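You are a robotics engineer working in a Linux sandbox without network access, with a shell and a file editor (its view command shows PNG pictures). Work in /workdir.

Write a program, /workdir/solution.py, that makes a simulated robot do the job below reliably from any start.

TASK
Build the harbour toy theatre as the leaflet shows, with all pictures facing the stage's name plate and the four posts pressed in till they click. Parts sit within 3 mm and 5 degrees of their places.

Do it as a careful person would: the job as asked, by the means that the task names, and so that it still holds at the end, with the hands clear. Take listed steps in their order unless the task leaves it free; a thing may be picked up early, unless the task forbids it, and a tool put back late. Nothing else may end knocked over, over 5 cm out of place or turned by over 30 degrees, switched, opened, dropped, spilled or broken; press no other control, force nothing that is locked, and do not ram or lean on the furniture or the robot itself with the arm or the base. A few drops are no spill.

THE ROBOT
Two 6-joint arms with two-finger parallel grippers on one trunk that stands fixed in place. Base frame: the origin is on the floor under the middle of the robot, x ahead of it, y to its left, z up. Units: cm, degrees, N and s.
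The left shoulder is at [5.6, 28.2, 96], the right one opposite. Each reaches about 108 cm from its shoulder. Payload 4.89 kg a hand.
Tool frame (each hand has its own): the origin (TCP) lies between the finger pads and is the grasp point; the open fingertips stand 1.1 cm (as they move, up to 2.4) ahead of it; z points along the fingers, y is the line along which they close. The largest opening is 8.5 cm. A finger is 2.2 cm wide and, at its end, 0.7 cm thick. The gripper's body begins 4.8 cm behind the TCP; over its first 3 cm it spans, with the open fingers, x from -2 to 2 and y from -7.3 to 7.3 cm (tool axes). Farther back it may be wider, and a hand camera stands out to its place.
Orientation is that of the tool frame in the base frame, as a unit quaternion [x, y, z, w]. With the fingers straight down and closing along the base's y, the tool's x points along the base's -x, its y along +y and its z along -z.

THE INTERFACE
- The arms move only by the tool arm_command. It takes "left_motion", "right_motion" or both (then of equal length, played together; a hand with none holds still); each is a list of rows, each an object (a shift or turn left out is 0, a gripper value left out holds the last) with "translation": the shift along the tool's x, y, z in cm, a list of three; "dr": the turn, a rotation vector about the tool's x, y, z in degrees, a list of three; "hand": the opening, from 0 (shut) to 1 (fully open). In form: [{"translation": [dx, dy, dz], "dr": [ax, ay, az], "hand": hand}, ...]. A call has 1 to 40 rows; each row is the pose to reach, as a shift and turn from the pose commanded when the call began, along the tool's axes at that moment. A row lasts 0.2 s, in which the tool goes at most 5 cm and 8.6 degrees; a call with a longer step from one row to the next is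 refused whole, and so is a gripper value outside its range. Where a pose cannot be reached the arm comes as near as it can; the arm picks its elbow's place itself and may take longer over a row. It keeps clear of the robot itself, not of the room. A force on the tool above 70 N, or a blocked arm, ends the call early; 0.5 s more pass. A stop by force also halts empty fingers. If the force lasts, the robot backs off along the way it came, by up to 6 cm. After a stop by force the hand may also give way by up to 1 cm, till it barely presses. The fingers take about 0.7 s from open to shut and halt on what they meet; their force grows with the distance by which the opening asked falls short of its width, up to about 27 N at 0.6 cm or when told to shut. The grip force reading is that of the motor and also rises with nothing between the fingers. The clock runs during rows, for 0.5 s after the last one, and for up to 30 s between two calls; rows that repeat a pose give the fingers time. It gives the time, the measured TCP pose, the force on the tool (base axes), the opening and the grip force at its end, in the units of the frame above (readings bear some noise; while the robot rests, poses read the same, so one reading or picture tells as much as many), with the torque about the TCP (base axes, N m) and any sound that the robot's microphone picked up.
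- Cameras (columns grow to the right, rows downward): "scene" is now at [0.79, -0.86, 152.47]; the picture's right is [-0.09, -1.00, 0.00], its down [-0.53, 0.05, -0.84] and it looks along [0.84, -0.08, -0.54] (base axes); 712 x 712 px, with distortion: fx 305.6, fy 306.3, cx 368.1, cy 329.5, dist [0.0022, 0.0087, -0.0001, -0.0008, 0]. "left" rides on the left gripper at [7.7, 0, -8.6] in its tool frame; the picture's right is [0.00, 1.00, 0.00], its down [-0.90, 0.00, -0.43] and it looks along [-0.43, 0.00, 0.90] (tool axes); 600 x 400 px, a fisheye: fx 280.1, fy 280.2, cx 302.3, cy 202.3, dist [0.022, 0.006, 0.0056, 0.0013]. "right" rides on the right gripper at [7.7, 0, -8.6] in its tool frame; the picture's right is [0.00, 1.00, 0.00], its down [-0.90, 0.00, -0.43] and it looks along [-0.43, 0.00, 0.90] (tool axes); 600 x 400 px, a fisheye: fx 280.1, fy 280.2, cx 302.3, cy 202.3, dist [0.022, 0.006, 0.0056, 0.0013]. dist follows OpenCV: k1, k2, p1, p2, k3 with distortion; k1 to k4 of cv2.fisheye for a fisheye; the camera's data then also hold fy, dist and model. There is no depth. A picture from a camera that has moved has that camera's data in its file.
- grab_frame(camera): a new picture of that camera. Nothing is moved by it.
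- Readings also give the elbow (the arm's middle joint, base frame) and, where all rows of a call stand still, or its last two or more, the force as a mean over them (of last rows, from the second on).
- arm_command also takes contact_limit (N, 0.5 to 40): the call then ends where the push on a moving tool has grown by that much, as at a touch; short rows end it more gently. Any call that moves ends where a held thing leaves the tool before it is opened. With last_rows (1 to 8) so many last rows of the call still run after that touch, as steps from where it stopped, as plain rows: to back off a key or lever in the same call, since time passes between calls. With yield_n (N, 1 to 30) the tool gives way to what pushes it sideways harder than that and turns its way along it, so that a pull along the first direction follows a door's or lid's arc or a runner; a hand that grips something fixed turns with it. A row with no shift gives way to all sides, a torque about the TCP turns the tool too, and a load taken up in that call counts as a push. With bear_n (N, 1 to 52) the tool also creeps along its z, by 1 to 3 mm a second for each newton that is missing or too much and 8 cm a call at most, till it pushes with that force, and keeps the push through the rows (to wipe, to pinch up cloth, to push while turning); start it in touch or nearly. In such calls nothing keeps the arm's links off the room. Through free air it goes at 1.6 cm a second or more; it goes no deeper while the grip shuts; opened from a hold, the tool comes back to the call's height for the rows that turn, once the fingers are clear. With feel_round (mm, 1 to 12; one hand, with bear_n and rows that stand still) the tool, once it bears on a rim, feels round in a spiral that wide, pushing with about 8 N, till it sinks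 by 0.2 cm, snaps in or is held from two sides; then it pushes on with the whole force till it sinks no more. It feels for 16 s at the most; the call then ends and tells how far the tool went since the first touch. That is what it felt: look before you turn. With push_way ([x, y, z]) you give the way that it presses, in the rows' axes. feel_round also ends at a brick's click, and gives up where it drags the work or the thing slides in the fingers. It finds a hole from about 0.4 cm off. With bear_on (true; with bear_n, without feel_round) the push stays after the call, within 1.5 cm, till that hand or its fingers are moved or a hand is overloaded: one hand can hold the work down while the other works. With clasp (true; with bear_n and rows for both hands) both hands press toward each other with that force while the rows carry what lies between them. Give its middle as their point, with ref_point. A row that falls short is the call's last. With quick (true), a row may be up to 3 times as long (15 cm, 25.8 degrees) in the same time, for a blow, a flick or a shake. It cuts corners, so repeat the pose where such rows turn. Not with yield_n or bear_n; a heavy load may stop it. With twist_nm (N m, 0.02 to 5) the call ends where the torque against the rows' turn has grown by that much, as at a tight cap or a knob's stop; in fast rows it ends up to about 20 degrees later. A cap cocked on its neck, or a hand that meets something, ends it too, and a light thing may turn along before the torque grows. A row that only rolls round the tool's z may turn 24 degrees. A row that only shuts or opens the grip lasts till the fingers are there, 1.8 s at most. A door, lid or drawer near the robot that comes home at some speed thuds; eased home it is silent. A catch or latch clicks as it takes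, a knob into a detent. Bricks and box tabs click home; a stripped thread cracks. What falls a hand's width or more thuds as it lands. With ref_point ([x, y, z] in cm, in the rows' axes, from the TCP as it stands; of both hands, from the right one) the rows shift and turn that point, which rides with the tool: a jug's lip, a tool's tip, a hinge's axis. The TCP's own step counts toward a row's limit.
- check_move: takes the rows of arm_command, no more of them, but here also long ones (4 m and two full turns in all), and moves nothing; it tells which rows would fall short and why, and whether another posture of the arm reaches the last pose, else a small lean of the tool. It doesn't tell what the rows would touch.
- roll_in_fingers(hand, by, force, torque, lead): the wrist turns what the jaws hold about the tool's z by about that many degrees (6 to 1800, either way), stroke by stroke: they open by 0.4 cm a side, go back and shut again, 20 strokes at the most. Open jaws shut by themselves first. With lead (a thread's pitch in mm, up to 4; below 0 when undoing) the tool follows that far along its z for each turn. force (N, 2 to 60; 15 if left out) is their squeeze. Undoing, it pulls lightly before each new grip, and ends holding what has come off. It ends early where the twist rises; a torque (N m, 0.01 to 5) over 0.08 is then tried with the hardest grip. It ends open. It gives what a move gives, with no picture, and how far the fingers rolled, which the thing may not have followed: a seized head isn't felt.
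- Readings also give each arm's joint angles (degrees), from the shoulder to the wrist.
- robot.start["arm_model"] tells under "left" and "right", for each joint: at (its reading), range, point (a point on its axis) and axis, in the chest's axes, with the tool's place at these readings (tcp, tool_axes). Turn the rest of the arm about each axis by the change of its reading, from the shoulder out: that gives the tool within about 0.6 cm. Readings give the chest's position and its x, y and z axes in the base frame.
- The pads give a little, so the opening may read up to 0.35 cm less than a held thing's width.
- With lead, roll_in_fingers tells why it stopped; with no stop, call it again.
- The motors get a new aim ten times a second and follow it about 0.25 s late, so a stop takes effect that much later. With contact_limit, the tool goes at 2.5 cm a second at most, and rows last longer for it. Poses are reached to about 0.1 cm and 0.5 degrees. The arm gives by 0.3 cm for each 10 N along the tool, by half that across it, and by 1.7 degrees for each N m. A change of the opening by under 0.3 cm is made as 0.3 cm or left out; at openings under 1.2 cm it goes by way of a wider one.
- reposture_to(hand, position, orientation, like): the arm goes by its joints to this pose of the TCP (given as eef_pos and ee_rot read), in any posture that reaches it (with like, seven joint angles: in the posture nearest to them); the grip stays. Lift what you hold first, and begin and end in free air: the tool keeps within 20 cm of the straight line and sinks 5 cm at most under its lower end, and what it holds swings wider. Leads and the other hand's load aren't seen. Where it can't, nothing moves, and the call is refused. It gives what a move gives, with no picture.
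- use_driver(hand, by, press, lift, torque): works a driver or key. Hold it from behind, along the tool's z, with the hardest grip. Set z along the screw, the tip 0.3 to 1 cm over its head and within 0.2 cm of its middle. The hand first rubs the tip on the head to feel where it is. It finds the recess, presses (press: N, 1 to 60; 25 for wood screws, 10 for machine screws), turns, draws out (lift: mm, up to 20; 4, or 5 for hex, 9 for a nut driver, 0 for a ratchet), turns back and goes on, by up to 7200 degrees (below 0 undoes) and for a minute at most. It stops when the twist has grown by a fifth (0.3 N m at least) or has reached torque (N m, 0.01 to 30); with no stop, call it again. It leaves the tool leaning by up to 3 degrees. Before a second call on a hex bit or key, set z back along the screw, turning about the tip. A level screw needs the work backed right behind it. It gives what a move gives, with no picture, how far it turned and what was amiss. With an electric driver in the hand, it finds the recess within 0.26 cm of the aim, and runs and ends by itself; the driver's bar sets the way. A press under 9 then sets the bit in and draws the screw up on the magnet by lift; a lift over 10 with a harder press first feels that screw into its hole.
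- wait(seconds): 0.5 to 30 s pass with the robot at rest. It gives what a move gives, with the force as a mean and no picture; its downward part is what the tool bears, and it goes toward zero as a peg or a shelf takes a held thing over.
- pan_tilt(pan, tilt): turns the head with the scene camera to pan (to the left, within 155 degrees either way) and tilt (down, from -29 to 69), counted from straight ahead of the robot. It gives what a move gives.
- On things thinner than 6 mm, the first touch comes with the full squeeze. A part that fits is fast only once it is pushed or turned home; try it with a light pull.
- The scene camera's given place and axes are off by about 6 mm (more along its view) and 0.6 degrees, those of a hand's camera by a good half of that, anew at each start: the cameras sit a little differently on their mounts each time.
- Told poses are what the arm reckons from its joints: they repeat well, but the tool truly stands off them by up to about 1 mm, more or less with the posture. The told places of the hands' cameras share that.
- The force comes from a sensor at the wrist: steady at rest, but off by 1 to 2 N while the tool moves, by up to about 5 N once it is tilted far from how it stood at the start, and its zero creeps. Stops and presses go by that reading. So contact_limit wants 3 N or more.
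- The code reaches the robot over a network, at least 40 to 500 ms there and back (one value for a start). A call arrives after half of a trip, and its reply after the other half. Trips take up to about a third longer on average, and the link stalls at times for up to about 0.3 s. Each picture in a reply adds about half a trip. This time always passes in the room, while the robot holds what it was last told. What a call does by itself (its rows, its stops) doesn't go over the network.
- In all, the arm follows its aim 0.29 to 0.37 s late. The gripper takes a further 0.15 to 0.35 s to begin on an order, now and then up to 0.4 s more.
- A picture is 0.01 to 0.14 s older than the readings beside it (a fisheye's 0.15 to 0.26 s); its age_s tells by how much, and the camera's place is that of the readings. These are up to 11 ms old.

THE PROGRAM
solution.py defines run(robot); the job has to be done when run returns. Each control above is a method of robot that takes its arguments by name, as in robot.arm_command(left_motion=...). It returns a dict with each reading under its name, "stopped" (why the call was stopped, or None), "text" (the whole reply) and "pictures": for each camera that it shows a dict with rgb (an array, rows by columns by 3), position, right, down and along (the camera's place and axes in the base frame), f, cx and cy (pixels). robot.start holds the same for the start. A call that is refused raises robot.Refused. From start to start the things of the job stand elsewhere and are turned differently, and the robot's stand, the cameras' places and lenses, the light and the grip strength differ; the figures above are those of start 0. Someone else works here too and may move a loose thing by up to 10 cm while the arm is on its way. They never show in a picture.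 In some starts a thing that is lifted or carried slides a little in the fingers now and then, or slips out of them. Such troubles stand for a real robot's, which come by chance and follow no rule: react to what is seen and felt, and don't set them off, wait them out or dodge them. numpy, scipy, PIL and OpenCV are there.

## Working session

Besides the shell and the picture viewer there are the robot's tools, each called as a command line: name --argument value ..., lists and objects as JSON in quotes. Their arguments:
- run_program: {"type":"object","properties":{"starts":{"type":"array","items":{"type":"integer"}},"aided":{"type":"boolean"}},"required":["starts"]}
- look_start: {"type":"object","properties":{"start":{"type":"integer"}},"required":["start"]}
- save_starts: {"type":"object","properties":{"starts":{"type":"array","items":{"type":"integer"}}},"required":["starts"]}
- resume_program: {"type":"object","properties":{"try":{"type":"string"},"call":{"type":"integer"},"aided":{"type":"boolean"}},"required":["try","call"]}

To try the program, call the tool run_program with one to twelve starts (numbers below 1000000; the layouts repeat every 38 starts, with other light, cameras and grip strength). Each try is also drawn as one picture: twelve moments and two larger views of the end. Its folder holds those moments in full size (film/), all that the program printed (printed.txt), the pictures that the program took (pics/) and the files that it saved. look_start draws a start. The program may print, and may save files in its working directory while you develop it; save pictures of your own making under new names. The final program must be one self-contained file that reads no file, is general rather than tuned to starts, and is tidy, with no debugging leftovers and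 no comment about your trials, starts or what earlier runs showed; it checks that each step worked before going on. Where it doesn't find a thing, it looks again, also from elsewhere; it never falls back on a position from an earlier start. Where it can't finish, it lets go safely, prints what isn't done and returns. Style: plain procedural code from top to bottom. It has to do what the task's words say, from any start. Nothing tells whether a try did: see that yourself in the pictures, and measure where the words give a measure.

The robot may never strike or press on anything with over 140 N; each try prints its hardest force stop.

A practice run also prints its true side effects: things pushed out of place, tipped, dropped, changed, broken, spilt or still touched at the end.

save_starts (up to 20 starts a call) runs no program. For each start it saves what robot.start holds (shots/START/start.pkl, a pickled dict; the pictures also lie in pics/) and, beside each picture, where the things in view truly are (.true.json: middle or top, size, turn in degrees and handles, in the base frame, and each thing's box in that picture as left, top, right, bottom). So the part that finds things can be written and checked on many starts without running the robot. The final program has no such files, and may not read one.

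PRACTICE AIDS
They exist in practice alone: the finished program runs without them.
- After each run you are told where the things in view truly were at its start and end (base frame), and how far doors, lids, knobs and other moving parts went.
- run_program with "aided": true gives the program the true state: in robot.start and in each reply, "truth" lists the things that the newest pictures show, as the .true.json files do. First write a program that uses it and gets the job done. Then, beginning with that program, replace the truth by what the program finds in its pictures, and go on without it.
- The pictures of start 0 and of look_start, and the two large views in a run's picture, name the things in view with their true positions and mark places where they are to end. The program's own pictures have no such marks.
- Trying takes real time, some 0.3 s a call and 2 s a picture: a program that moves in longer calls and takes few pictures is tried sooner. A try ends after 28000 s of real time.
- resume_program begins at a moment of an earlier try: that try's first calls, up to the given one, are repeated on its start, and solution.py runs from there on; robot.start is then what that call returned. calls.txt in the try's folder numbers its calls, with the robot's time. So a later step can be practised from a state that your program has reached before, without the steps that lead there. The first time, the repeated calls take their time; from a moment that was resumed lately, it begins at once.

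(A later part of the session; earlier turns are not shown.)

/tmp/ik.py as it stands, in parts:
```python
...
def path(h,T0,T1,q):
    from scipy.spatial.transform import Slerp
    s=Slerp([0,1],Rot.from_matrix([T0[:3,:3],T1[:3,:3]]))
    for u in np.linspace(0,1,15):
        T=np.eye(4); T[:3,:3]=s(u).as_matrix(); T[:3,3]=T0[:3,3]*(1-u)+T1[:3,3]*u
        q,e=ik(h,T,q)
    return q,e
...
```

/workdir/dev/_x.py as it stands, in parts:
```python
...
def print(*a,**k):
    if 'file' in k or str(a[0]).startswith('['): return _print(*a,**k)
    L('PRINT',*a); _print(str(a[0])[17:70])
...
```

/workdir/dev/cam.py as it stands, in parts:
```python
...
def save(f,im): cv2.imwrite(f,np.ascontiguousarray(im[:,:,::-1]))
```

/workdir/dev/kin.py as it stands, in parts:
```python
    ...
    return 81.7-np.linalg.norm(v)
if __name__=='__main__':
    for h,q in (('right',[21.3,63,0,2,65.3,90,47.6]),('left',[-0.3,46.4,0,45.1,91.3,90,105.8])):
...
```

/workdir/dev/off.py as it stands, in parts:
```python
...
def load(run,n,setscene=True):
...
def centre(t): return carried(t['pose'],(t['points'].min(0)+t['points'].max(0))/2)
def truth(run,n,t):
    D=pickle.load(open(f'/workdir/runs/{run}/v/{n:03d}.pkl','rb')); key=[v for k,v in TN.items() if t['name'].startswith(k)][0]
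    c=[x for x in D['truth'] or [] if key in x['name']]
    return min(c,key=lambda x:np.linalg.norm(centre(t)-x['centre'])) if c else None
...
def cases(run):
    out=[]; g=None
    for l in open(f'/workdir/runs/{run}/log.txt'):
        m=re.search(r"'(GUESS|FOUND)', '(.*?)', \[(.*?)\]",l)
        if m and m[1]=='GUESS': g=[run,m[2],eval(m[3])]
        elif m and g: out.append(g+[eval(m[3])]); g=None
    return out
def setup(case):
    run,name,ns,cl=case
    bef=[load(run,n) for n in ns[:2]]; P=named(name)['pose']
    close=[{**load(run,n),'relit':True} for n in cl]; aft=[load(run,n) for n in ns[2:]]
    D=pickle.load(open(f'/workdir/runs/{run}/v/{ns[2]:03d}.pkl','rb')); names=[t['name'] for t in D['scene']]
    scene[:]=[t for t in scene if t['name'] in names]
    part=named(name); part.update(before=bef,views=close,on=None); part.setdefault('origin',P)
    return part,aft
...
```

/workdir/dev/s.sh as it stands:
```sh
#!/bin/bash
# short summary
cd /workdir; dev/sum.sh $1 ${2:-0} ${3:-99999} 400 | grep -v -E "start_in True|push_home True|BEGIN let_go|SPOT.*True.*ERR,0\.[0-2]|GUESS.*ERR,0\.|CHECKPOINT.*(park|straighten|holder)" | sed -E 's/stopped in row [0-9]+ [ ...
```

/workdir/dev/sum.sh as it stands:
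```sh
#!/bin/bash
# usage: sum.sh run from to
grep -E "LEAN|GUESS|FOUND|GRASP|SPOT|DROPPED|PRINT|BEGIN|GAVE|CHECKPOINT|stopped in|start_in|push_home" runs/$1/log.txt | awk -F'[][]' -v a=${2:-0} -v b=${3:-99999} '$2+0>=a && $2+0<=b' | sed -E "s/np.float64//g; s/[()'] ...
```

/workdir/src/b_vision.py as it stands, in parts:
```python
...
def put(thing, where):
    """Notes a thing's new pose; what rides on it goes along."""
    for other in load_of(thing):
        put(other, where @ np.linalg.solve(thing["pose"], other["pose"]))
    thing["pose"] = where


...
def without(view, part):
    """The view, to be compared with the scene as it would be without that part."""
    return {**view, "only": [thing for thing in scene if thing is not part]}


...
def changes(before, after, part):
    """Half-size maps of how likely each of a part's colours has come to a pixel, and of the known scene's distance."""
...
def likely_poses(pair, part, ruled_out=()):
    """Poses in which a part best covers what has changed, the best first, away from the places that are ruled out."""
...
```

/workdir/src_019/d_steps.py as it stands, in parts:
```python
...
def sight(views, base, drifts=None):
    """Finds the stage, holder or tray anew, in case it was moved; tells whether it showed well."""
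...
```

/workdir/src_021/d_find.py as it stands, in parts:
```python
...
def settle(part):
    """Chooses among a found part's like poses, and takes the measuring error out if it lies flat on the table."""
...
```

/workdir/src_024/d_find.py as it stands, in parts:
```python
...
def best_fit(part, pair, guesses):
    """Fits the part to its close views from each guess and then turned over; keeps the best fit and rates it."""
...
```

View /workdir/runs/046_start121/film.png

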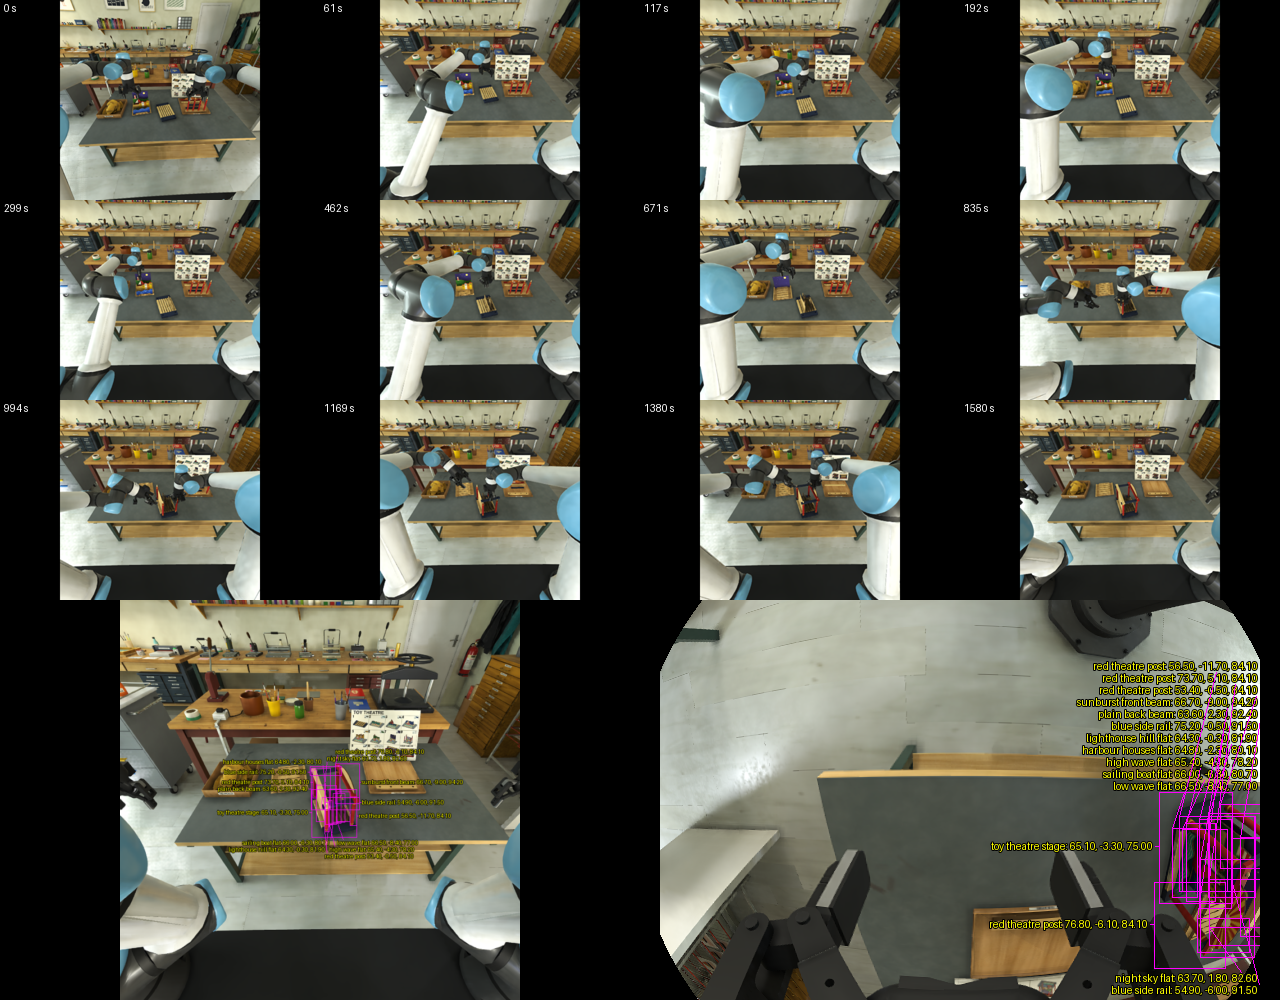

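```bash
cd /workdir; for r in 045_start112 045_start114; do echo == $r; dev/s.sh $r | tail -32; done
```

```text
== 045_start112
[294] PRINT Trouble with the harbour houses: the left arm fell short of [72. 22. 99.]: the held thing left the tool.
[304] FOUND,harbour houses,0.92,0.74,[71.46,25.88,79.35],[-86.55,0.05,-0.32],[71.5,25.9,79.4],-87.0,0,ERR,0.06
[304] GRASP,harbour houses,right,[2.,0.,8.25,180.,0.,180. ],0.4,1.7999999999999998,tool,[71.58,23.88,82.25,93.45,-0.,-180. ]
[331] CHECKPOINT 5_install 
[348] DROPPED lighthouse hill [78.13 30.26 94.13]
[349] PRINT Trouble with the lighthouse hill: the left arm fell short of [78. 30. 94.]: the held thing left the tool.
[355] likely_poses GUESS,lighthouse hill,[0.21,0.21,0.19,0.19],[83.56,25.35,76.37],[-61.61,-4.89,83.16],[80.3,25.1,76.1],-84.0,90,ERR,3.28
[361] FOUND,lighthouse hill,0.29,0.2,[82.97,24.89,75.6 ],[-84.09,3.02,90.69],[80.3,25.1,76.1],-84.0,90,ERR,2.72
[361] likely_poses GUESS,lighthouse hill,[0.12,0.12,0.11,0.09],[89.47,31.5,75.13],[161.41,0.26,95.47],[80.3,25.1,76.1],-84.0,90,ERR,11.23
[367] FOUND,lighthouse hill,0.2,0.16,[86.76,26.39,75.95],[-38.,-4.42,81.72],[80.3,25.1,76.1],-84.0,90,ERR,6.59
[373] FOUND,lighthouse hill,-0.19,-0.12,[78.74,24.87,81.28],[-3.87,-3.07,6.54],[80.3,25.1,76.1],-84.0,90,ERR,5.42
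[373] PRINT Trouble with the lighthouse hill: the lighthouse hill isnt to be found.
[377] likely_poses GUESS,lighthouse hill,[0.22,0.19,0.18,0.18],[81.1,24.93,75.07],[-84.53,5.95,96.75],[80.3,25.1,76.1],-84.0,90,ERR,1.32
[383] FOUND,lighthouse hill,0.36,0.32,[80.32,25.08,76.15],[-84.2,0.72,89.2 ],[80.3,25.1,76.1],-84.0,90,ERR,0.06
[383] likely_poses GUESS,lighthouse hill,[0.15,0.15,0.13,0.09],[87.51,28.84,76.23],[133.71,-4.96,88.46],[80.3,25.1,76.1],-84.0,90,ERR,8.12
[389] FOUND,lighthouse hill,0.24,0.22,[86.31,24.35,75.19],[-53.06,0.07,85.13],[80.3,25.1,76.1],-84.0,90,ERR,6.13
[389] PRINT Trouble with the lighthouse hill: the lighthouse hill isnt to be found.
[393] likely_poses GUESS,lighthouse hill,[0.21,0.2,0.19,0.18],[80.91,26.52,78.13],[-83.38,-23.46,90.53],[80.3,25.1,76.1],-84.0,90,ERR,2.55
[399] FOUND,lighthouse hill,0.22,0.18,[86.7,27.79,75.38],[124.5,7.57,89.28],[80.3,25.1,76.1],-84.0,90,ERR,6.97
[399] likely_poses GUESS,lighthouse hill,[0.19,0.19,0.19,0.14],[83.57,24.16,75.42],[-69.34,5.98,102.54],[80.3,25.1,76.1],-84.0,90,ERR,3.47
[405] FOUND,lighthouse hill,0.24,0.18,[83.79,24.5,75.35],[-57.77,-4.11,96.41],[80.3,25.1,76.1],-84.0,90,ERR,3.62
[405] PRINT Trouble with the lighthouse hill: the lighthouse hill isnt to be found.
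[409] likely_poses GUESS,lighthouse hill,[0.23,0.19,0.18,0.18],[82.46,24.96,75.17],[-87.31,5.91,97.93],[80.3,25.1,76.1],-84.0,90,ERR,2.35
[415] FOUND,lighthouse hill,0.26,0.21,[88.18,27.09,75.5 ],[114.67,5.24,93.48],[80.3,25.1,76.1],-84.0,90,ERR,8.15
[415] likely_poses GUESS,lighthouse hill,[0.18,0.14,0.13,0.13],[84.08,24.5,75.46],[-54.77,0.33,98.36],[80.3,25.1,76.1],-84.0,90,ERR,3.88
[415] PRINT Trouble with the lighthouse hill: the lighthouse hill isnt to be found.
[419] likely_poses GUESS,lighthouse hill,[0.23,0.21,0.2,0.2 ],[82.42,24.83,75.26],[-88.96,7.91,100.4 ],[80.3,25.1,76.1],-84.0,90,ERR,2.3
[425] FOUND,lighthouse hill,0.23,0.16,[88.32,28.67,75.68],[129.7,-0.71,85.46],[80.3,25.1,76.1],-84.0,90,ERR,8.79
[425] likely_poses GUESS,lighthouse hill,[0.17,0.16,0.11,0.09],[85.99,25.17,75.44],[-55.81,-1.17,90.06],[80.3,25.1,76.1],-84.0,90,ERR,5.73
[431] FOUND,lighthouse hill,0.28,0.25,[86.13,24.71,75.15],[-58.44,-2.19,90. ],[80.3,25.1,76.1],-84.0,90,ERR,5.92
[431] PRINT Trouble with the lighthouse hill: the lighthouse hill isnt to be found.
[431] GAVE UP the lighthouse hill cant be set in its place
== 045_start114
[167] likely_poses GUESS,sailing boat,[0.01,0.01,0.,0. ],[92.73,32.22,79.15],[-160.9,2.79,73.41],[84.6,28.6,81.6],-74.0,16,ERR,9.23
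[173] FOUND,sailing boat,0.2,0.2,[90.68,32.13,74.81],[152.38,8.6,98.2 ],[84.6,28.6,81.6],-74.0,16,ERR,9.77
[173] likely_poses GUESS,sailing boat,[0.,0.,0.,0.],[66.17,-1.79,74.55],[177.14,-2.49,93.52],[84.6,28.6,81.6],-74.0,16,ERR,36.23
[180] FOUND,sailing boat,0.23,0.25,[85.59,29.57,80.77],[-75.9,-5.15,8.18],[84.6,28.6,81.6],-74.0,16,ERR,1.62
[187] FOUND,sailing boat,-0.26,-0.13,[78.53,27.3,80.58],[7.67,-0.75,1.66],[84.6,28.6,81.6],-74.0,16,ERR,6.29
[187] PRINT Trouble with the sailing boat: the sailing boat isnt to be found.
[191] likely_poses GUESS,sailing boat,[0.01,0.01,0.,0. ],[96.88,33.12,77.24],[-176.36,10.04,100.22],[84.6,28.6,81.6],-74.0,16,ERR,13.79
[197] FOUND,sailing boat,0.45,0.48,[85.29,28.78,81.84],[-73.75,0.76,2.86],[84.6,28.6,81.6],-74.0,16,ERR,0.75
[197] likely_poses GUESS,sailing boat,[0.,0.,0.,0.],[83.93,30.7,74.51],[-140.39,4.7,96.47],[84.6,28.6,81.6],-74.0,16,ERR,7.43
[203] FOUND,sailing boat,0.2,0.24,[83.57,31.27,75.5 ],[-138.35,4.79,85.2 ],[84.6,28.6,81.6],-74.0,16,ERR,6.74
[209] FOUND,sailing boat,-0.28,-0.13,[78.76,27.02,79.89],[0.03,1.89,3.81],[84.6,28.6,81.6],-74.0,16,ERR,6.29
[209] GRASP,sailing boat,left,[-2.6,0.,10.85,0.,0.,180. ],0.4,1.7999999999999998,tool,[84.34,31.14,87.12,-73.75,0.76,-177.14]
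[211] SPOT,sailing boat,True,[85.27,28.68,82.33],[-73.85,2.1,3.71],[84.6,28.6,81.6],-74.0,16,ERR,0.99
[213] SPOT,sailing boat,True,[85.22,28.61,82.48],[-73.5,3.14,4.25],[84.6,28.6,81.6],-74.0,16,ERR,1.07
[215] l {contact_limit: 8} [84.06,30.64,89.29] F [0.8,-0.2,-0.5] w 1.79 TOUCH t 592.1
[215] PRINT Trouble with the sailing boat: the fingers met something above the sailing boat.
[222] likely_poses GUESS,sailing boat,[0.,0.,0.,0.],[94.57,37.58,75.77],[156.02,1.73,74.41],[85.0,28.7,81.4],-66.0,23,ERR,14.21
[228] FOUND,sailing boat,0.27,0.27,[86.81,30.82,74.25],[37.41,-0.45,88.78],[85.0,28.7,81.4],-66.0,23,ERR,7.67
[228] likely_poses GUESS,sailing boat,[0.,0.,0.,0.],[87.49,28.11,74.85],[-13.35,-2.46,-85.68],[85.0,28.7,81.4],-66.0,23,ERR,7.03
[234] FOUND,sailing boat,0.17,0.17,[105.67,25.59,94.17],[-160.85,-27.61,12.71],[85.0,28.7,81.4],-66.0,23,ERR,24.5
[234] PRINT Trouble with the sailing boat: the sailing boat isnt to be found.
[238] likely_poses GUESS,sailing boat,[0.,0.,0.,0.],[96.43,32.9,80.16],[-174.49,32.79,82.01],[85.0,28.7,81.4],-66.0,23,ERR,12.24
[244] FOUND,sailing boat,0.15,0.15,[96.63,28.26,75.66],[76.21,-6.93,97.43],[85.0,28.7,81.4],-66.0,23,ERR,12.98
[244] likely_poses GUESS,sailing boat,[0.,0.,0.,0.],[90.67,27.47,75.22],[20.98,-5.52,85.03],[85.0,28.7,81.4],-66.0,23,ERR,8.48
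[250] FOUND,sailing boat,0.18,0.19,[90.34,28.17,74.9 ],[-178.15,7.32,-91.94],[85.0,28.7,81.4],-66.0,23,ERR,8.43
[250] PRINT Trouble with the sailing boat: the sailing boat isnt to be found.
[254] likely_poses GUESS,sailing boat,[0.,0.,0.,0.],[93.66,34.2,76.55],[-171.68,8.23,86.45],[85.0,28.7,81.4],-66.0,23,ERR,11.34
[260] FOUND,sailing boat,0.15,0.15,[93.37,25.77,77.06],[-29.74,-21.71,90.16],[85.0,28.7,81.4],-66.0,23,ERR,9.87
[260] likely_poses GUESS,sailing boat,[0.,0.,0.,0.],[85.39,31.21,75.01],[139.86,4.04,89.26],[85.0,28.7,81.4],-66.0,23,ERR,6.87
[266] FOUND,sailing boat,0.16,0.2,[84.95,31.23,75.36],[141.7,7.6,86.94],[85.0,28.7,81.4],-66.0,23,ERR,6.55
[266] PRINT Trouble with the sailing boat: the sailing boat isnt to be found.
[266] GAVE UP the sailing boat cant be set in its place
```

```bash
cd /workdir; dev/s.sh 045_start111 | tail -60; cat dev/t17.py; cat dev/t23.py; cat dev/sheet.py; cat dev/off.py
```

```text
[915] l {contact_limit: 4} [59.3,24.16,88.17] F [-0.95,-0.11,3.34] w 1.55 TOUCH HELD [0. -0.1 -0.1] tilt 9 t 2607.6
[930] FOUND,post 4,1.04,0.91,[54.37,30.5,74.86],[41.47,35.71,-89.84],[54.4,30.5,74.8],-139.0,90,ERR,0.07
[930] GRASP,post 4,left,[1.6,0.,9.1,0.,-90.,0. ],1.5647998385882909,2.9647998385882905,tool,[54.47,30.39,76.4,131.37,-0.,-180. ]
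[938] BEGIN hand_over
[974] CHECKPOINT 13_install 
[978] SPOT,rail 1,True,[82.44,-34.32,75.15],[-94.88,0.,-0. ],[82.7,-34.3,74.8],-95.0,0,ERR,0.44
[978] GRASP,rail 1,right,[-0.,0.,2.4,180.,0.,180. ],2.0,3.4,tool,[82.44,-34.32,77.1,85.12,-0.,-180. ]
[984] r {contact_limit: 5} [82.68,-34.38,76.72] F [0.5,0.0,0.0] w 3.44 stopped in row 3 right hand: the force on the tool changed by as much as t 2812.3
[987] DROPPED rail 1 [82.68 -34.38 100.15]
[988] PRINT Trouble with the rail 1: the right arm fell short of [83. -34. 100.]: the held thing left the tool.
[998] FOUND,rail 1,0.98,0.89,[82.87,-34.38,74.65],[85.21,-0.11,-12.72],[82.8,-34.3,74.8],-95.0,0,ERR,0.18
[998] GRASP,rail 1,right,[0.,0.,2.38,0.,0.,180. ],2.0,3.4,tool,[82.86,-34.37,76.87,85.2,-0.,179.9 ]
[1004] r {contact_limit: 5} [82.85,-34.43,76.73] F [0.0,-0.7,0.1] w 3.44 stopped in row 3 right hand: the force on the tool changed by as much as t 2878.7
[1021] CHECKPOINT 14_install 
[1026] SPOT,rail 2,True,[86.7,-35.51,75.18],[-89.21,-0.01,0.01],[87.0,-35.5,74.8],-89.0,0,ERR,0.48
[1026] GRASP,rail 2,right,[-0.,0.,2.39,180.,0.,180. ],2.0,3.4,tool,[86.7,-35.51,77.13,90.79,0.01,179.99]
[1028] SPOT,rail 2,True,[87.,-35.57,75.09],[-89.16,0.08,-0.15],[87.0,-35.5,74.8],-89.0,0,ERR,0.3
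[1032] r {contact_limit: 5} [87.02,-35.66,76.72] F [1.0,-0.5,-0.4] w 3.4 stopped in row 3 right hand: the force on the tool changed by as much as t 2953.1
[1035] DROPPED rail 2 [87.02 -35.61 100.09]
[1036] PRINT Trouble with the rail 2: the right arm fell short of [87. -36. 100.]: the held thing left the tool.
[1046] FOUND,rail 2,0.99,0.91,[87.08,-35.57,74.71],[91.2,-0.11,1.66],[87.0,-35.5,74.8],-89.0,0,ERR,0.14
[1046] GRASP,rail 2,right,[-0.,0.,2.38,180.,0.,180. ],2.0,3.4,tool,[87.08,-35.57,76.88,-88.8,0.,180. ]
[1052] r {contact_limit: 5} [87.09,-35.52,76.72] F [0.3,-1.0,-0.2] w 3.4 stopped in row 3 right hand: the force on the tool changed by as much as t 3018.4
[1075] leans_of LEAN,[0.2,-0.2,0.3,0. ],true
[1076] CHECKPOINT 16_install 
[1079] SPOT,sunburst beam,True,[96.72,-33.6,76.97],[-89.95,-0.01,-0.02],[96.9,-33.5,76.6],-90.0,0,ERR,0.42
[1079] GRASP,sunburst beam,right,[0.,-0.65,3.75,180.,0.,180. ],0.4,1.7999999999999998,tool,[96.07,-33.6,78.47,90.05,0.01,-179.98]
[1088] DROPPED sunburst beam [96.47 -33.66 101.61]
[1089] PRINT Trouble with the sunburst beam: the right arm fell short of [96. -34. 102.]: the held thing left the tool.
[1093] likely_poses GUESS,sunburst beam,[0.,0.,0.,0.],[91.17,-28.72,81.02],[-17.22,36.83,133.76],[93.2,-33.4,76.0],-91.0,73,ERR,7.16
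[1099] FOUND,sunburst beam,0.59,0.64,[96.41,-33.56,76.76],[89.62,-0.32,33.82],[93.2,-33.4,76.0],-91.0,73,ERR,3.3
[1099] GRASP,sunburst beam,None
[1099] BEGIN nudge
[1102] PRINT Trouble with the sunburst beam: the fingers dont feel the sunburst beam where it was seen.
[1109] likely_poses GUESS,sunburst beam,[0.01,0.,0.,0. ],[86.54,-29.24,85.49],[-18.63,35.3,127.27],[92.6,-33.4,76.1],-90.0,72,ERR,11.92
[1115] FOUND,sunburst beam,0.62,0.66,[95.78,-33.55,76.87],[89.28,0.49,34.7 ],[92.6,-33.4,76.1],-90.0,72,ERR,3.27
[1115] GRASP,sunburst beam,None
[1115] BEGIN nudge
[1118] r {contact_limit: 5} [95.6,-34.13,78.65] F [1.36,-0.55,2.71] w 0.0 stopped in row 5 right hand: the force on the tool changed by as much as t 3235.4
[1118] PRINT Trouble with the sunburst beam: the fingers dont feel the sunburst beam where it was seen.
[1131] FOUND,sunburst beam,0.6,0.64,[95.28,-33.52,77.53],[90.15,-0.94,47.84],[92.2,-33.4,76.2],-90.0,66,ERR,3.36
[1131] GRASP,sunburst beam,right,[10.62,0.95,0.45,30.,0.,90. ],0.9020000000000002,1.5020000000000002,tool,[93.28,-22.9,77.2,111.47,-22.63,133.35]
[1134] SPOT,sunburst beam,True,[95.3,-33.51,77.48],[89.97,-0.62,47.49],[92.2,-33.4,76.2],-90.0,66,ERR,3.35
[1136] SPOT,sunburst beam,True,[95.28,-33.49,77.48],[89.89,-0.32,45.98],[92.2,-33.4,76.2],-90.0,66,ERR,3.33
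[1138] r {contact_limit: 8} [93.02,-23.18,77.7] F [1.1,-1.4,0.7] w 1.48 stopped in row 4 right hand: the force on the tool changed by as much as t 3308.8
[1138] PRINT Trouble with the sunburst beam: the fingers met something above the sunburst beam.
[1145] likely_poses GUESS,sunburst beam,[0.01,0.01,0.01,0. ],[86.14,-26.63,85.65],[-17.73,35.01,113.9 ],[92.9,-33.0,75.9],-91.0,75,ERR,13.47
[1151] FOUND,sunburst beam,0.65,0.69,[96.01,-33.21,77.02],[89.2,-0.54,35.84],[92.9,-33.0,75.9],-91.0,75,ERR,3.31
[1151] GRASP,sunburst beam,None
[1151] BEGIN nudge
[1154] r {contact_limit: 5} [95.84,-33.77,78.68] F [1.59,-2.05,3.68] w 0.0 stopped in row 5 right hand: the force on the tool changed by as much as t 3369.9
[1154] PRINT Trouble with the sunburst beam: the fingers dont feel the sunburst beam where it was seen.
[1161] likely_poses GUESS,sunburst beam,[0.04,0.01,0.01,0.01],[91.85,-32.48,74.94],[-88.69,0.52,92.43],[92.2,-33.1,76.0],-89.0,73,ERR,1.28
[1167] FOUND,sunburst beam,0.67,0.71,[95.95,-33.14,75.24],[90.7,0.07,92.98],[92.2,-33.1,76.0],-89.0,73,ERR,3.83
[1167] GRASP,sunburst beam,right,[-12.37,2.37,0.45,-165.,-0.,-90. ],0.9020000000000002,2.302,tool,[94.29,-45.53,77.91,-89.31,15.,180. ]
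[1169] SPOT,sunburst beam,True,[95.96,-33.13,75.36],[90.71,0.,90. ],[92.2,-33.1,76.0],-89.0,73,ERR,3.81
[1171] SPOT,sunburst beam,True,[95.95,-33.13,75.36],[90.71,0.,90. ],[92.2,-33.1,76.0],-89.0,73,ERR,3.81
[1175] BEGIN hand_over
[1191] PRINT Trouble with the sunburst beam: the sunburst beam isnt in the fingers.
[1191] GAVE UP the sunburst beam cant be set in its place
exec(open('/workdir/dev/off.py').read())
for run in sys.argv[1:]:
  for c in cases(run):
    part,aft=setup(c); t=time.time(); pair,g=guess_poses(part,aft); _,r,W=best_fit(part,pair,np.r_[[part['origin']],g]); put(part,W); settle(part); T=truth(run,c[3][-1],part)
    print(run[-2:],c[2][2],c[1][:9].ljust(9),overlap(pair,part,g[:1]),'r',round(float(r),2),overlap(pair,part,part['pose'][None]),'err',T and (centre(part)-T['centre']),'yaw',T and round(float(wrapped(bearing(part['pose'][:,0])-T['yaw'],0,180)),1),'tilt',round(float(np.degrees(np.arccos(part['pose'][2,2].clip(-1,1))))),T and T['tilt'],round(time.time()-t))
exec(open('/workdir/dev/off.py').read())
from PIL import Image
run,name=sys.argv[1:3]; rows=[]
for n in map(int,sys.argv[3:]):
    v=load(run,n); t=named(name)
    if t['on'] in (named('tray'),named('holder')): sight([v],t['on'])
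    sh=align([v],[[t]],[(1,1,.05,.1,.1,3)])[0]; r=resemblance([v],[t]); 
    v2={**v,'relit':True}; print(n,sh,r,'relit',align([v2],[[t]],[np.zeros(6)])[0],resemblance([v2],[t]))
    px=project(v,carried(t['pose'],t['points'])); c=((px.min(0)+px.max(0))/2).astype(int); h=int(min(max(np.ptp(px,axis=0).max()/2+15,60),195)); c=c.clip(h,(600-h,400-h))
    g=np.indices((2*h,2*h))[::-1].reshape(2,-1).T+c-h
    mod=np.nan_to_num(cast(v,g.astype(float))[1]).reshape(2*h,2*h,3).astype(np.uint8); im=v['picture']['rgb'][c[1]-h:c[1]+h,c[0]-h:c[0]+h]
    rows.append(np.concatenate([cv2.resize(x,(380,380),interpolation=cv2.INTER_CUBIC) for x in (im,mod)],0))
Image.fromarray(np.concatenate(rows,1)).save('/tmp/a.png')
import sys,pickle,numpy as np,cv2
from PIL import Image
run=sys.argv[1]; ns=[int(x) for x in sys.argv[2:]]; ims=[]
for n in ns:
    m=pickle.load(open(f'/workdir/runs/{run}/v/{n:03d}.pkl','rb'))['picture']['rgb']
    if m.shape[0]>400: m=cv2.resize(m[235:415,225:495],(600,400),interpolation=cv2.INTER_CUBIC)
    m=np.ascontiguousarray(m); cv2.putText(m,str(n),(4,18),0,.6,(255,255,0),2); ims.append(m)
c=3 if len(ims)>4 else 2
while len(ims)%c: ims.append(0*ims[0])
o=Image.fromarray(np.concatenate([np.concatenate(ims[i:i+c],1) for i in range(0,len(ims),c)]))
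o.thumbnail((1560,1100)); o.save('/tmp/a.png')
# offline access to the real sources plus recorded looks
import sys,pickle,json,time,glob,os
for _f in ('a_shapes','b_vision','c_motion','d_find','e_parts'): exec(open(f'/workdir/src/{_f}.py').read())
_c=open('/workdir/dev/core.py').read()
exec(_c[_c.index('np.set_printoptions'):_c.index("FL={")]); exec(_c[_c.index('def ortho'):])
def E(M): return np.r_[M[:3,3],Rotation.from_matrix(M[:3,:3]).as_euler('ZYX',degrees=True)]
def load(run,n,setscene=True):
    D=pickle.load(open(f'/workdir/runs/{run}/v/{n:03d}.pkl','rb'))
    lenses.update(D['lenses']); readings.update(D['readings'])
    for s in SIDES:
        t=pose(*readings[s+'_eef_pos']); t[:3,:3]=Rotation.from_quat(readings[s+'_ee_rot']).as_matrix(); hands[s]['pose']=t
    if setscene:
        scene.clear(); lay_out_kit()
        for t in D['scene']:
            m=[x for x in scene if x['name']==t['name']]
            if m: m[0].update({k:v for k,v in t.items() if k not in('on','from')})
        for t in D['scene']:
            m=[x for x in scene if x['name']==t['name']]
            if m: m[0]['on']=None if t['on'] is None else hands['left' if t.get('kind')=='flat' else 'right'] if t['on']=='hand' else hands[t['on'][:-4]] if t['on'].endswith('hand') else named(t['on'])
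    g=[{**shape(gripper_faces(readings[s+'_width']),10),'pose':tool_of(s)} for s in SIDES]
    v=make_view(D['name'],D['picture'],g); v['n']=n
    return v
TN={'post':'post','rail':'rail','plain':'plain','sunb':'sunburst','low ':'low wave','high':'high wave','sail':'sailing','harb':'harbour','ligh':'lighthouse','nigh':'night','stag':'stage','hold':'holder','tray':'tray'}
def centre(t): return carried(t['pose'],(t['points'].min(0)+t['points'].max(0))/2)
def truth(run,n,t):
    D=pickle.load(open(f'/workdir/runs/{run}/v/{n:03d}.pkl','rb')); key=[v for k,v in TN.items() if t['name'].startswith(k)][0]
    c=[x for x in D['truth'] or [] if key in x['name']]
    return min(c,key=lambda x:np.linalg.norm(centre(t)-x['centre'])) if c else None
def pair(run,n):
    a=load(run,n-1); b=load(run,n); part=[t for t in scene if t['on'] is hands[a['name']]][0]; return a,b,part
import re,warnings; warnings.simplefilter('ignore')
def cases(run):
    out=[]; g=None
    for l in open(f'/workdir/runs/{run}/log.txt'):
        m=re.search(r"'(GUESS|FOUND)', '(.*?)', \[(.*?)\]",l)
        if m and m[1]=='GUESS': g=[run,m[2],eval(m[3])]
        elif m and g: out.append(g+[eval(m[3])]); g=None
    return out
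def setup(case):
    run,name,ns,cl=case
    bef=[load(run,n) for n in ns[:2]]; P=named(name)['pose']
    close=[{**load(run,n),'relit':True} for n in cl]; aft=[load(run,n) for n in ns[2:]]
    D=pickle.load(open(f'/workdir/runs/{run}/v/{ns[2]:03d}.pkl','rb')); names=[t['name'] for t in D['scene']]
    scene[:]=[t for t in scene if t['name'] in names]
    part=named(name); part.update(before=bef,views=close,on=None); part.setdefault('origin',P)
    return part,aft
def mapim(ch):
    e=cv2.resize((ch['maps'].max(0)*(ch['distance']>0)).astype(np.float32),None,fx=2,fy=2,interpolation=0)
    return np.dstack([(e*250).clip(0,255),np.zeros_like(e),(-e*100).clip(0,255)]).astype(np.uint8)

def guess_poses(part,aft):
    others=[t for t in scene if t is not part]
    pair=[changes(b,{**v,'only':others},part) for b,v in zip(part['before'],aft)]
    return pair,likely_poses(pair,part)
```

```bash
cd /workdir; ls runs/045_start112/v | sed -n '90,125p' | tr '\n' ' '; python3 dev/sheet.py 045_start112 376 379 381 383
```

```text
265.pkl 266.pkl 271.pkl 272.pkl 279.pkl 280.pkl 282.pkl 284.pkl 297.pkl 298.pkl 300.pkl 302.pkl 304.pkl 307.pkl 309.pkl 318.pkl 319.pkl 321.pkl 322.pkl 327.pkl 328.pkl 335.pkl 336.pkl 338.pkl 340.pkl 354.pkl 355.pkl 357.pkl 359.pkl 361.pkl 363.pkl 365.pkl 367.pkl 369.pkl 371.pkl 373.pkl 
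```

View /tmp/a.png

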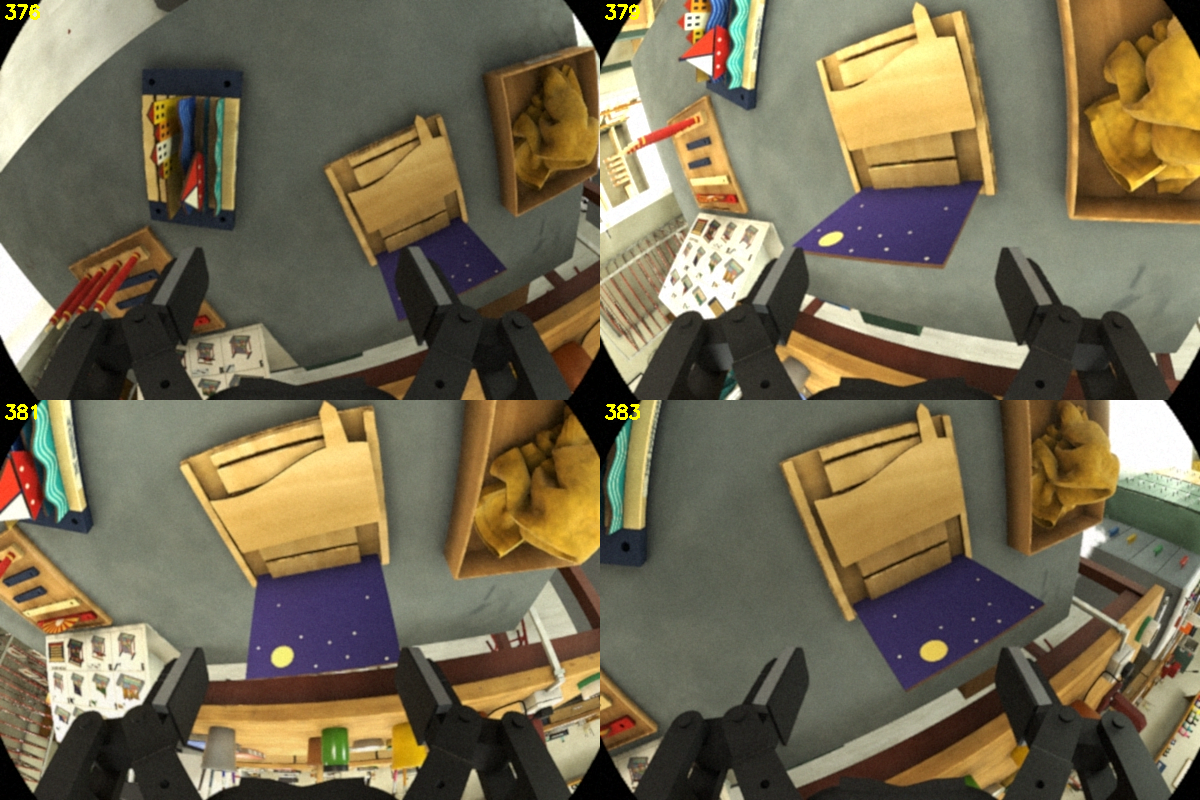

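```bash
cd /workdir; python3 dev/t23.py 045_start111 "sunburst beam" 1134 1136 >/dev/null; cp /tmp/a.png /tmp/b.png; python3 dev/sheet.py 045_start114 193 195 197 211; python3 - <<'E'
from PIL import Image
a=Image.open('/tmp/a.png'); b=Image.open('/tmp/b.png'); a.thumbnail((900,600)); b.thumbnail((600,600))
o=Image.new('RGB',(1500,600)); o.paste(a,(0,0)); o.paste(b,(900,0)); o.save('/tmp/a.png')
E
python3 - <<'E'
exec(open('/workdir/dev/off.py').read())
for r in sorted(os.listdir('/workdir/runs')):
    if os.path.exists(f'/workdir/runs/{r}/log.txt') and os.path.isdir(f'/workdir/runs/{r}/v'):
        c=cases(r)
        if c: print(r,len(c),len(os.listdir(f'/workdir/runs/{r}/v')),end='; ')
E
```

```text
022_start23 5 78; 023_start24 3 150; 026_start40 25 222; 026_start5 8 158; 027_start26 9 181; 027_start7 3 71; 028_start43 1 175; 028_start85 24 206; 028_start92 1 180; 029_start85 3 17; 030_start85 14 72; 031_start85 16 82; 032_start85 6 28; 035_start85 2 24; 036_start92 1 184; 044_start109 1 177; 044_start85 1 172; 045_start111 27 402; 045_start112 15 154; 045_start113 23 343; 045_start114 11 105; 
```

View /tmp/a.png

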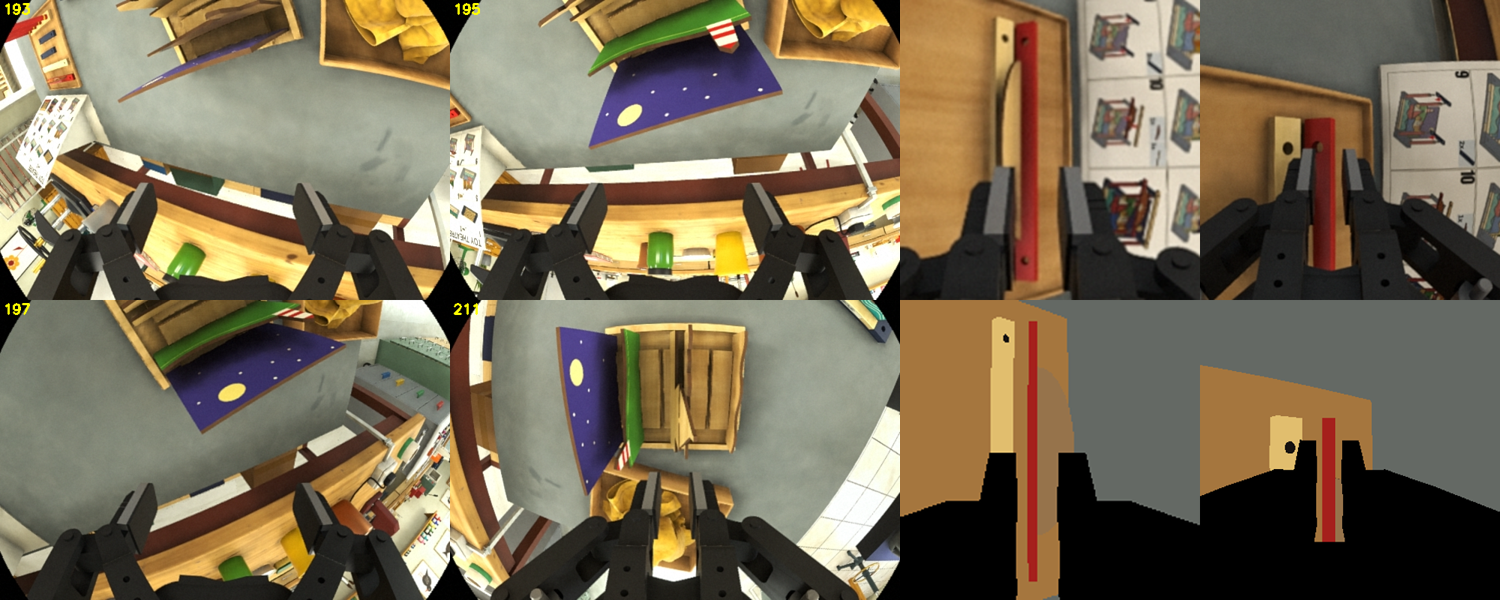

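```bash
cd /workdir; cp -r src src_046; cat > dev/t40.py <<'E'
# finder benchmark: python3 t40.py tag [run prefixes]
import os; os.environ['OMP_NUM_THREADS']=os.environ['OPENBLAS_NUM_THREADS']='1'
exec(open('/workdir/dev/off.py').read())
cv2.setNumThreads(1)
import multiprocessing as mp
def one(c):
    run=c[0]
    try:
        part,aft=setup(c); t=time.time()
        pair=[changes(b,without(v,part),part) for b,v in zip(part['before'],aft)]
        f=f'/workdir/dev/gcache/{run}_{c[2][2]}.npy'
        if os.path.exists(f): g=np.load(f)
        else: g=likely_poses(pair,part); np.save(f,g)
        put(part,g[0]); T=truth(run,c[3][-1],part)
        if np.linalg.norm((centre(part)-part['base']['pose'][:3,3])[:2])<20: sight(list(part['views']),part['base'])
        t=time.time(); _,r,W=best_fit(part,pair,np.r_[[part['origin']],g]); put(part,W); settle(part); T=truth(run,c[3][-1],part)
        if not T: return f"{run} {c[3][-1]} {c[1][:9]:9s} r {r:.2f} notruth"
        e=np.linalg.norm(centre(part)-T['centre']); tilt=np.degrees(np.arccos(part['pose'][2,2].clip(-1,1)))
        return f"{run} {c[3][-1]} {c[1][:9]:9s} r {r:.2f} err {e:.2f} tilt {tilt:.0f} {T['tilt']} true {T['centre']} {T['yaw']} t {time.time()-t:.0f} "+('OK' if e<.6 and r>.42 else 'LOW' if e<.6 else 'FALSE' if r>.42 else 'MISS')
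    except Exception as e: return f"{run} {c[3][-1]} EXC {e!r}"
if __name__=='__main__':
    os.makedirs('/workdir/dev/gcache',exist_ok=True); C=[]
    for r in sorted(os.listdir('/workdir/runs')):
        if os.path.exists(f'/workdir/runs/{r}/log.txt') and os.path.isdir(f'/workdir/runs/{r}/v'):
            seen=set()
            for c in cases(r):
                if c[2][2] not in seen and (len(sys.argv)<3 or any(f'{r}:{c[3][-1]}'.startswith(p) for p in sys.argv[2:])): C.append(c)
                seen.add(c[2][2])
    with mp.get_context('fork').Pool(2) as P, open(f'/workdir/dev/bench_{sys.argv[1]}.txt','w') as F:
        for l in P.imap(one,C): print(l,file=F,flush=True)
E
nohup python3 dev/t40.py base > /tmp/t40.log 2>&1 &
sleep 240; cat /tmp/t40.log; wc -l dev/bench_base.txt; tail -5 dev/bench_base.txt
```

```text
18 dev/bench_base.txt
026_start40 201 sailing b r 0.50 err 0.11 tilt 90 90 true [60.7, 21.1, 74.2] -122.0 t 11 OK
026_start40 320 harbour h r 0.07 err 4.00 tilt 122 11 true [72.6, 14.6, 81.2] -86.0 t 14 MISS
026_start40 332 harbour h r 0.08 err 5.22 tilt 65 11 true [72.6, 14.6, 81.2] -86.0 t 13 MISS
026_start40 395 lighthous r 0.62 err 0.14 tilt 0 0 true [87.3, 17.3, 81.7] -86.0 t 14 OK
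026_start40 455 night sky r 0.18 err 3.95 tilt 85 70 true [79.3, 16.6, 78.8] -74.0 t 14 MISS
```

```bash
cd /workdir; sleep 570; wc -l dev/bench_base.txt
```

```text
72 dev/bench_base.txt
```

```bash
cd /workdir; sleep 570; wc -l dev/bench_base.txt
```

```text
127 dev/bench_base.txt
```

```bash
cd /workdir; for i in $(seq 57); do pgrep -f t40.py >/dev/null || break; sleep 10; done; wc -l dev/bench_base.txt; grep -v OK dev/bench_base.txt; grep -c OK dev/bench_base.txt
```

```text
171 dev/bench_base.txt
022_start23 96 low wave  r 0.00 err 0.95 tilt 174 0 true [80.9, 24.7, 76.8] -112.0 t 2 MISS
026_start40 102 low wave  r 0.20 err 6.86 tilt 134 25 true [82.9, 15.6, 78.0] -87.0 t 18 MISS
026_start40 123 low wave  r 0.27 err 2.13 tilt 43 3 true [78.3, 15.6, 78.1] -86.0 t 19 MISS
026_start40 138 low wave  r 0.30 err 2.95 tilt 53 0 true [78.5, 15.6, 78.1] -86.0 t 19 MISS
026_start40 320 harbour h r 0.07 err 4.00 tilt 122 11 true [72.6, 14.6, 81.2] -86.0 t 14 MISS
026_start40 332 harbour h r 0.08 err 5.22 tilt 65 11 true [72.6, 14.6, 81.2] -86.0 t 13 MISS
026_start40 455 night sky r 0.18 err 3.95 tilt 85 70 true [79.3, 16.6, 78.8] -74.0 t 14 MISS
026_start40 470 night sky r 0.16 err 2.20 tilt 71 69 true [74.4, 18.2, 79.0] -68.0 t 11 MISS
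026_start40 485 night sky r 0.17 err 2.42 tilt 112 69 true [71.1, 21.0, 78.9] -69.0 t 10 MISS
026_start40 500 night sky r 0.13 err 5.08 tilt 121 66 true [65.5, 22.9, 79.3] -66.0 t 12 MISS
026_start40 515 night sky r 0.11 err 6.92 tilt 72 66 true [60.9, 25.1, 79.3] -74.0 t 11 MISS
026_start40 530 night sky r 0.14 err 9.24 tilt 90 66 true [56.3, 27.7, 79.3] -78.0 t 11 MISS
026_start40 545 night sky r 0.11 err 10.44 tilt 89 68 true [56.1, 29.4, 79.0] -83.0 t 15 MISS
026_start40 560 night sky r 0.15 err 12.31 tilt 93 75 true [56.3, 31.8, 78.4] -94.0 t 19 MISS
026_start40 578 night sky r 0.21 err 11.96 tilt 97 75 true [56.3, 31.8, 78.4] -94.0 t 16 MISS
026_start40 593 night sky r 0.16 err 12.28 tilt 93 75 true [56.3, 31.8, 78.4] -94.0 t 11 MISS
026_start40 608 night sky r 0.16 err 12.25 tilt 96 75 true [56.3, 31.8, 78.4] -94.0 t 11 MISS
026_start40 623 night sky r 0.18 err 12.39 tilt 85 75 true [56.3, 31.8, 78.4] -94.0 t 13 MISS
026_start40 638 night sky r 0.14 err 12.28 tilt 96 75 true [56.3, 31.8, 78.4] -94.0 t 10 MISS
026_start40 653 night sky r 0.15 err 12.20 tilt 93 75 true [56.3, 31.8, 78.4] -94.0 t 10 MISS
026_start40 668 night sky r 0.14 err 12.53 tilt 89 77 true [55.7, 31.9, 78.3] -96.0 t 17 MISS
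026_start40 683 night sky r 0.16 err 12.55 tilt 90 76 true [55.7, 31.9, 78.3] -96.0 t 11 MISS
026_start5 451 night sky r 0.20 err 6.71 tilt 106 3 true [85.9, 30.5, 82.4] -95.0 t 11 MISS
027_start7 146 post 2    r 0.04 err 53.41 tilt 90 0 true [53.3, -0.3, 84.1] -15.0 t 7 MISS
027_start7 169 post 2    r 0.28 err 42.09 tilt 90 0 true [53.3, -0.3, 84.1] -15.0 t 9 MISS
028_start43 246 lighthous r 0.65 notruth
028_start85 283 night sky r 0.66 notruth
028_start85 298 night sky r 0.71 notruth
028_start85 313 night sky r 0.70 notruth
028_start85 328 night sky r 0.72 notruth
028_start85 343 night sky r 0.69 notruth
028_start85 358 night sky r 0.71 notruth
028_start85 373 night sky r 0.71 notruth
028_start85 388 night sky r 0.70 notruth
028_start85 406 night sky r 0.70 notruth
028_start85 421 night sky r 0.69 notruth
028_start85 436 night sky r 0.70 notruth
028_start85 451 night sky r 0.70 notruth
028_start85 466 night sky r 0.70 notruth
028_start85 481 night sky r 0.70 notruth
028_start85 496 night sky r 0.71 notruth
028_start85 511 night sky r 0.69 notruth
028_start85 529 night sky r 0.70 notruth
028_start85 544 night sky r 0.69 notruth
028_start85 559 night sky r 0.70 notruth
028_start85 574 night sky r 0.70 notruth
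028_start85 589 night sky r 0.70 notruth
028_start85 604 night sky r 0.69 notruth
028_start85 619 night sky r 0.71 notruth
028_start85 634 night sky r 0.71 notruth
028_start92 528 sunburst  r 0.60 notruth
031_start85 299 night sky r 0.32 err 40.76 tilt 87 90 true [47.7, 29.7, 74.2] -111.0 t 10 MISS
031_start85 314 night sky r 0.09 err 28.91 tilt 87 90 true [47.7, 29.7, 74.2] -111.0 t 10 MISS
031_start85 329 night sky r 0.08 err 27.68 tilt 68 90 true [47.7, 29.7, 74.2] -111.0 t 10 MISS
031_start85 344 night sky r 0.29 err 22.09 tilt 84 90 true [47.7, 29.7, 74.2] -111.0 t 9 MISS
031_start85 359 night sky r 0.02 err 20.00 tilt 95 90 true [45.2, 29.3, 74.2] -102.0 t 9 MISS
031_start85 374 night sky r 0.38 err 65.55 tilt 90 90 true [60.3, 30.2, 10.7] 57.0 t 9 MISS
031_start85 390 night sky r 0.37 err 64.92 tilt 90 90 true [60.3, 30.2, 10.7] 57.0 t 9 MISS
031_start85 409 night sky r 0.06 err 69.32 tilt 117 90 true [60.3, 30.2, 10.7] 57.0 t 9 MISS
031_start85 425 night sky r 0.35 err 65.23 tilt 90 90 true [60.3, 30.2, 10.7] 57.0 t 8 MISS
031_start85 441 night sky r 0.05 err 69.50 tilt 112 90 true [60.3, 30.2, 10.7] 57.0 t 9 MISS
031_start85 457 night sky r 0.05 err 69.66 tilt 114 90 true [60.3, 30.2, 10.7] 57.0 t 9 MISS
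031_start85 473 night sky r 0.30 err 65.61 tilt 90 90 true [60.3, 30.2, 10.7] 57.0 t 10 MISS
031_start85 489 night sky r 0.11 err 67.60 tilt 82 90 true [60.3, 30.2, 10.7] 57.0 t 10 MISS
031_start85 505 night sky r 0.30 err 65.18 tilt 92 90 true [60.3, 30.2, 10.7] 57.0 t 10 MISS
031_start85 521 night sky r -0.01 err 68.86 tilt 78 90 true [60.3, 30.2, 10.7] 57.0 t 15 MISS
032_start85 299 night sky r 0.25 err 38.94 tilt 90 90 true [47.8, 29.8, 74.2] -111.0 t 13 MISS
032_start85 316 night sky r 0.29 err 37.76 tilt 90 90 true [47.8, 29.8, 74.2] -111.0 t 13 MISS
032_start85 332 night sky r 0.26 err 78.05 tilt 112 90 true [44.0, 27.1, 0.2] -107.0 t 15 MISS
035_start85 283 EXC FileNotFoundError(2, 'No such file or directory')
035_start85 299 EXC FileNotFoundError(2, 'No such file or directory')
045_start111 712 post 1    r 0.00 err 2.44 tilt 156 9 true [76.1, -23.3, 83.7] -95.0 t 2 MISS
045_start111 815 post 3    r 0.39 err 0.34 tilt 0 0 true [76.5, -42.5, 83.7] -90.0 t 13 LOW
045_start111 871 post 4    r 0.71 err 1.07 tilt 90 91 true [84.2, -42.8, 76.3] -94.0 t 17 FALSE
045_start111 1099 sunburst  r 0.64 err 3.39 tilt 34 73 true [93.2, -33.4, 76.0] -91.0 t 16 FALSE
045_start111 1115 sunburst  r 0.62 err 2.18 tilt 16 72 true [92.6, -33.4, 76.1] -90.0 t 17 FALSE
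045_start111 1151 sunburst  r 0.62 err 2.25 tilt 17 75 true [92.9, -33.0, 75.9] -91.0 t 17 FALSE
045_start111 1167 sunburst  r 0.71 err 3.78 tilt 90 73 true [92.2, -33.1, 76.0] -89.0 t 16 FALSE
045_start112 361 lighthous r 0.16 err 3.65 tilt 94 90 true [80.3, 25.1, 76.1] -84.0 t 15 MISS
045_start112 383 lighthous r 0.22 err 8.05 tilt 91 90 true [80.3, 25.1, 76.1] -84.0 t 15 MISS
045_start112 399 lighthous r 0.16 err 5.58 tilt 93 90 true [80.3, 25.1, 76.1] -84.0 t 15 MISS
045_start112 415 lighthous r 0.24 err 7.40 tilt 94 90 true [80.3, 25.1, 76.1] -84.0 t 14 MISS
045_start112 425 lighthous r 0.24 err 2.67 tilt 86 90 true [80.3, 25.1, 76.1] -84.0 t 16 MISS
045_start113 101 low wave  r 0.47 err 0.71 tilt 0 0 true [80.0, 20.2, 76.8] -86.0 t 11 FALSE
045_start113 533 night sky r 0.36 err 24.69 tilt 86 90 true [47.9, 25.1, 74.2] -117.0 t 15 MISS
045_start113 663 post 2    r 0.15 err 29.47 tilt 109 0 true [76.5, -41.5, 83.7] -90.0 t 5 MISS
85
```

```bash
cd /workdir; pgrep -f t40.py; tail -n +172 dev/bench_base.txt; python3 dev/sheet.py 026_start40 100 121 318 453 513 621
```

```text
045_start114 102 low wave  r 0.66 err 0.13 tilt 90 90 true [70.4, 15.7, 74.2] -109.0 t 18 OK
045_start114 173 sailing b r 0.11 err 10.30 tilt 102 16 true [84.6, 28.6, 81.6] -74.0 t 14 MISS
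045_start114 197 sailing b r 0.48 err 0.80 tilt 3 16 true [84.6, 28.6, 81.6] -74.0 t 11 FALSE
045_start114 228 sailing b r 0.22 err 10.14 tilt 80 23 true [85.0, 28.7, 81.4] -66.0 t 11 MISS
045_start114 244 sailing b r 0.07 err 12.09 tilt 65 23 true [85.0, 28.7, 81.4] -66.0 t 14 MISS
045_start114 260 sailing b r 0.14 err 7.61 tilt 87 23 true [85.0, 28.7, 81.4] -66.0 t 10 MISS
```

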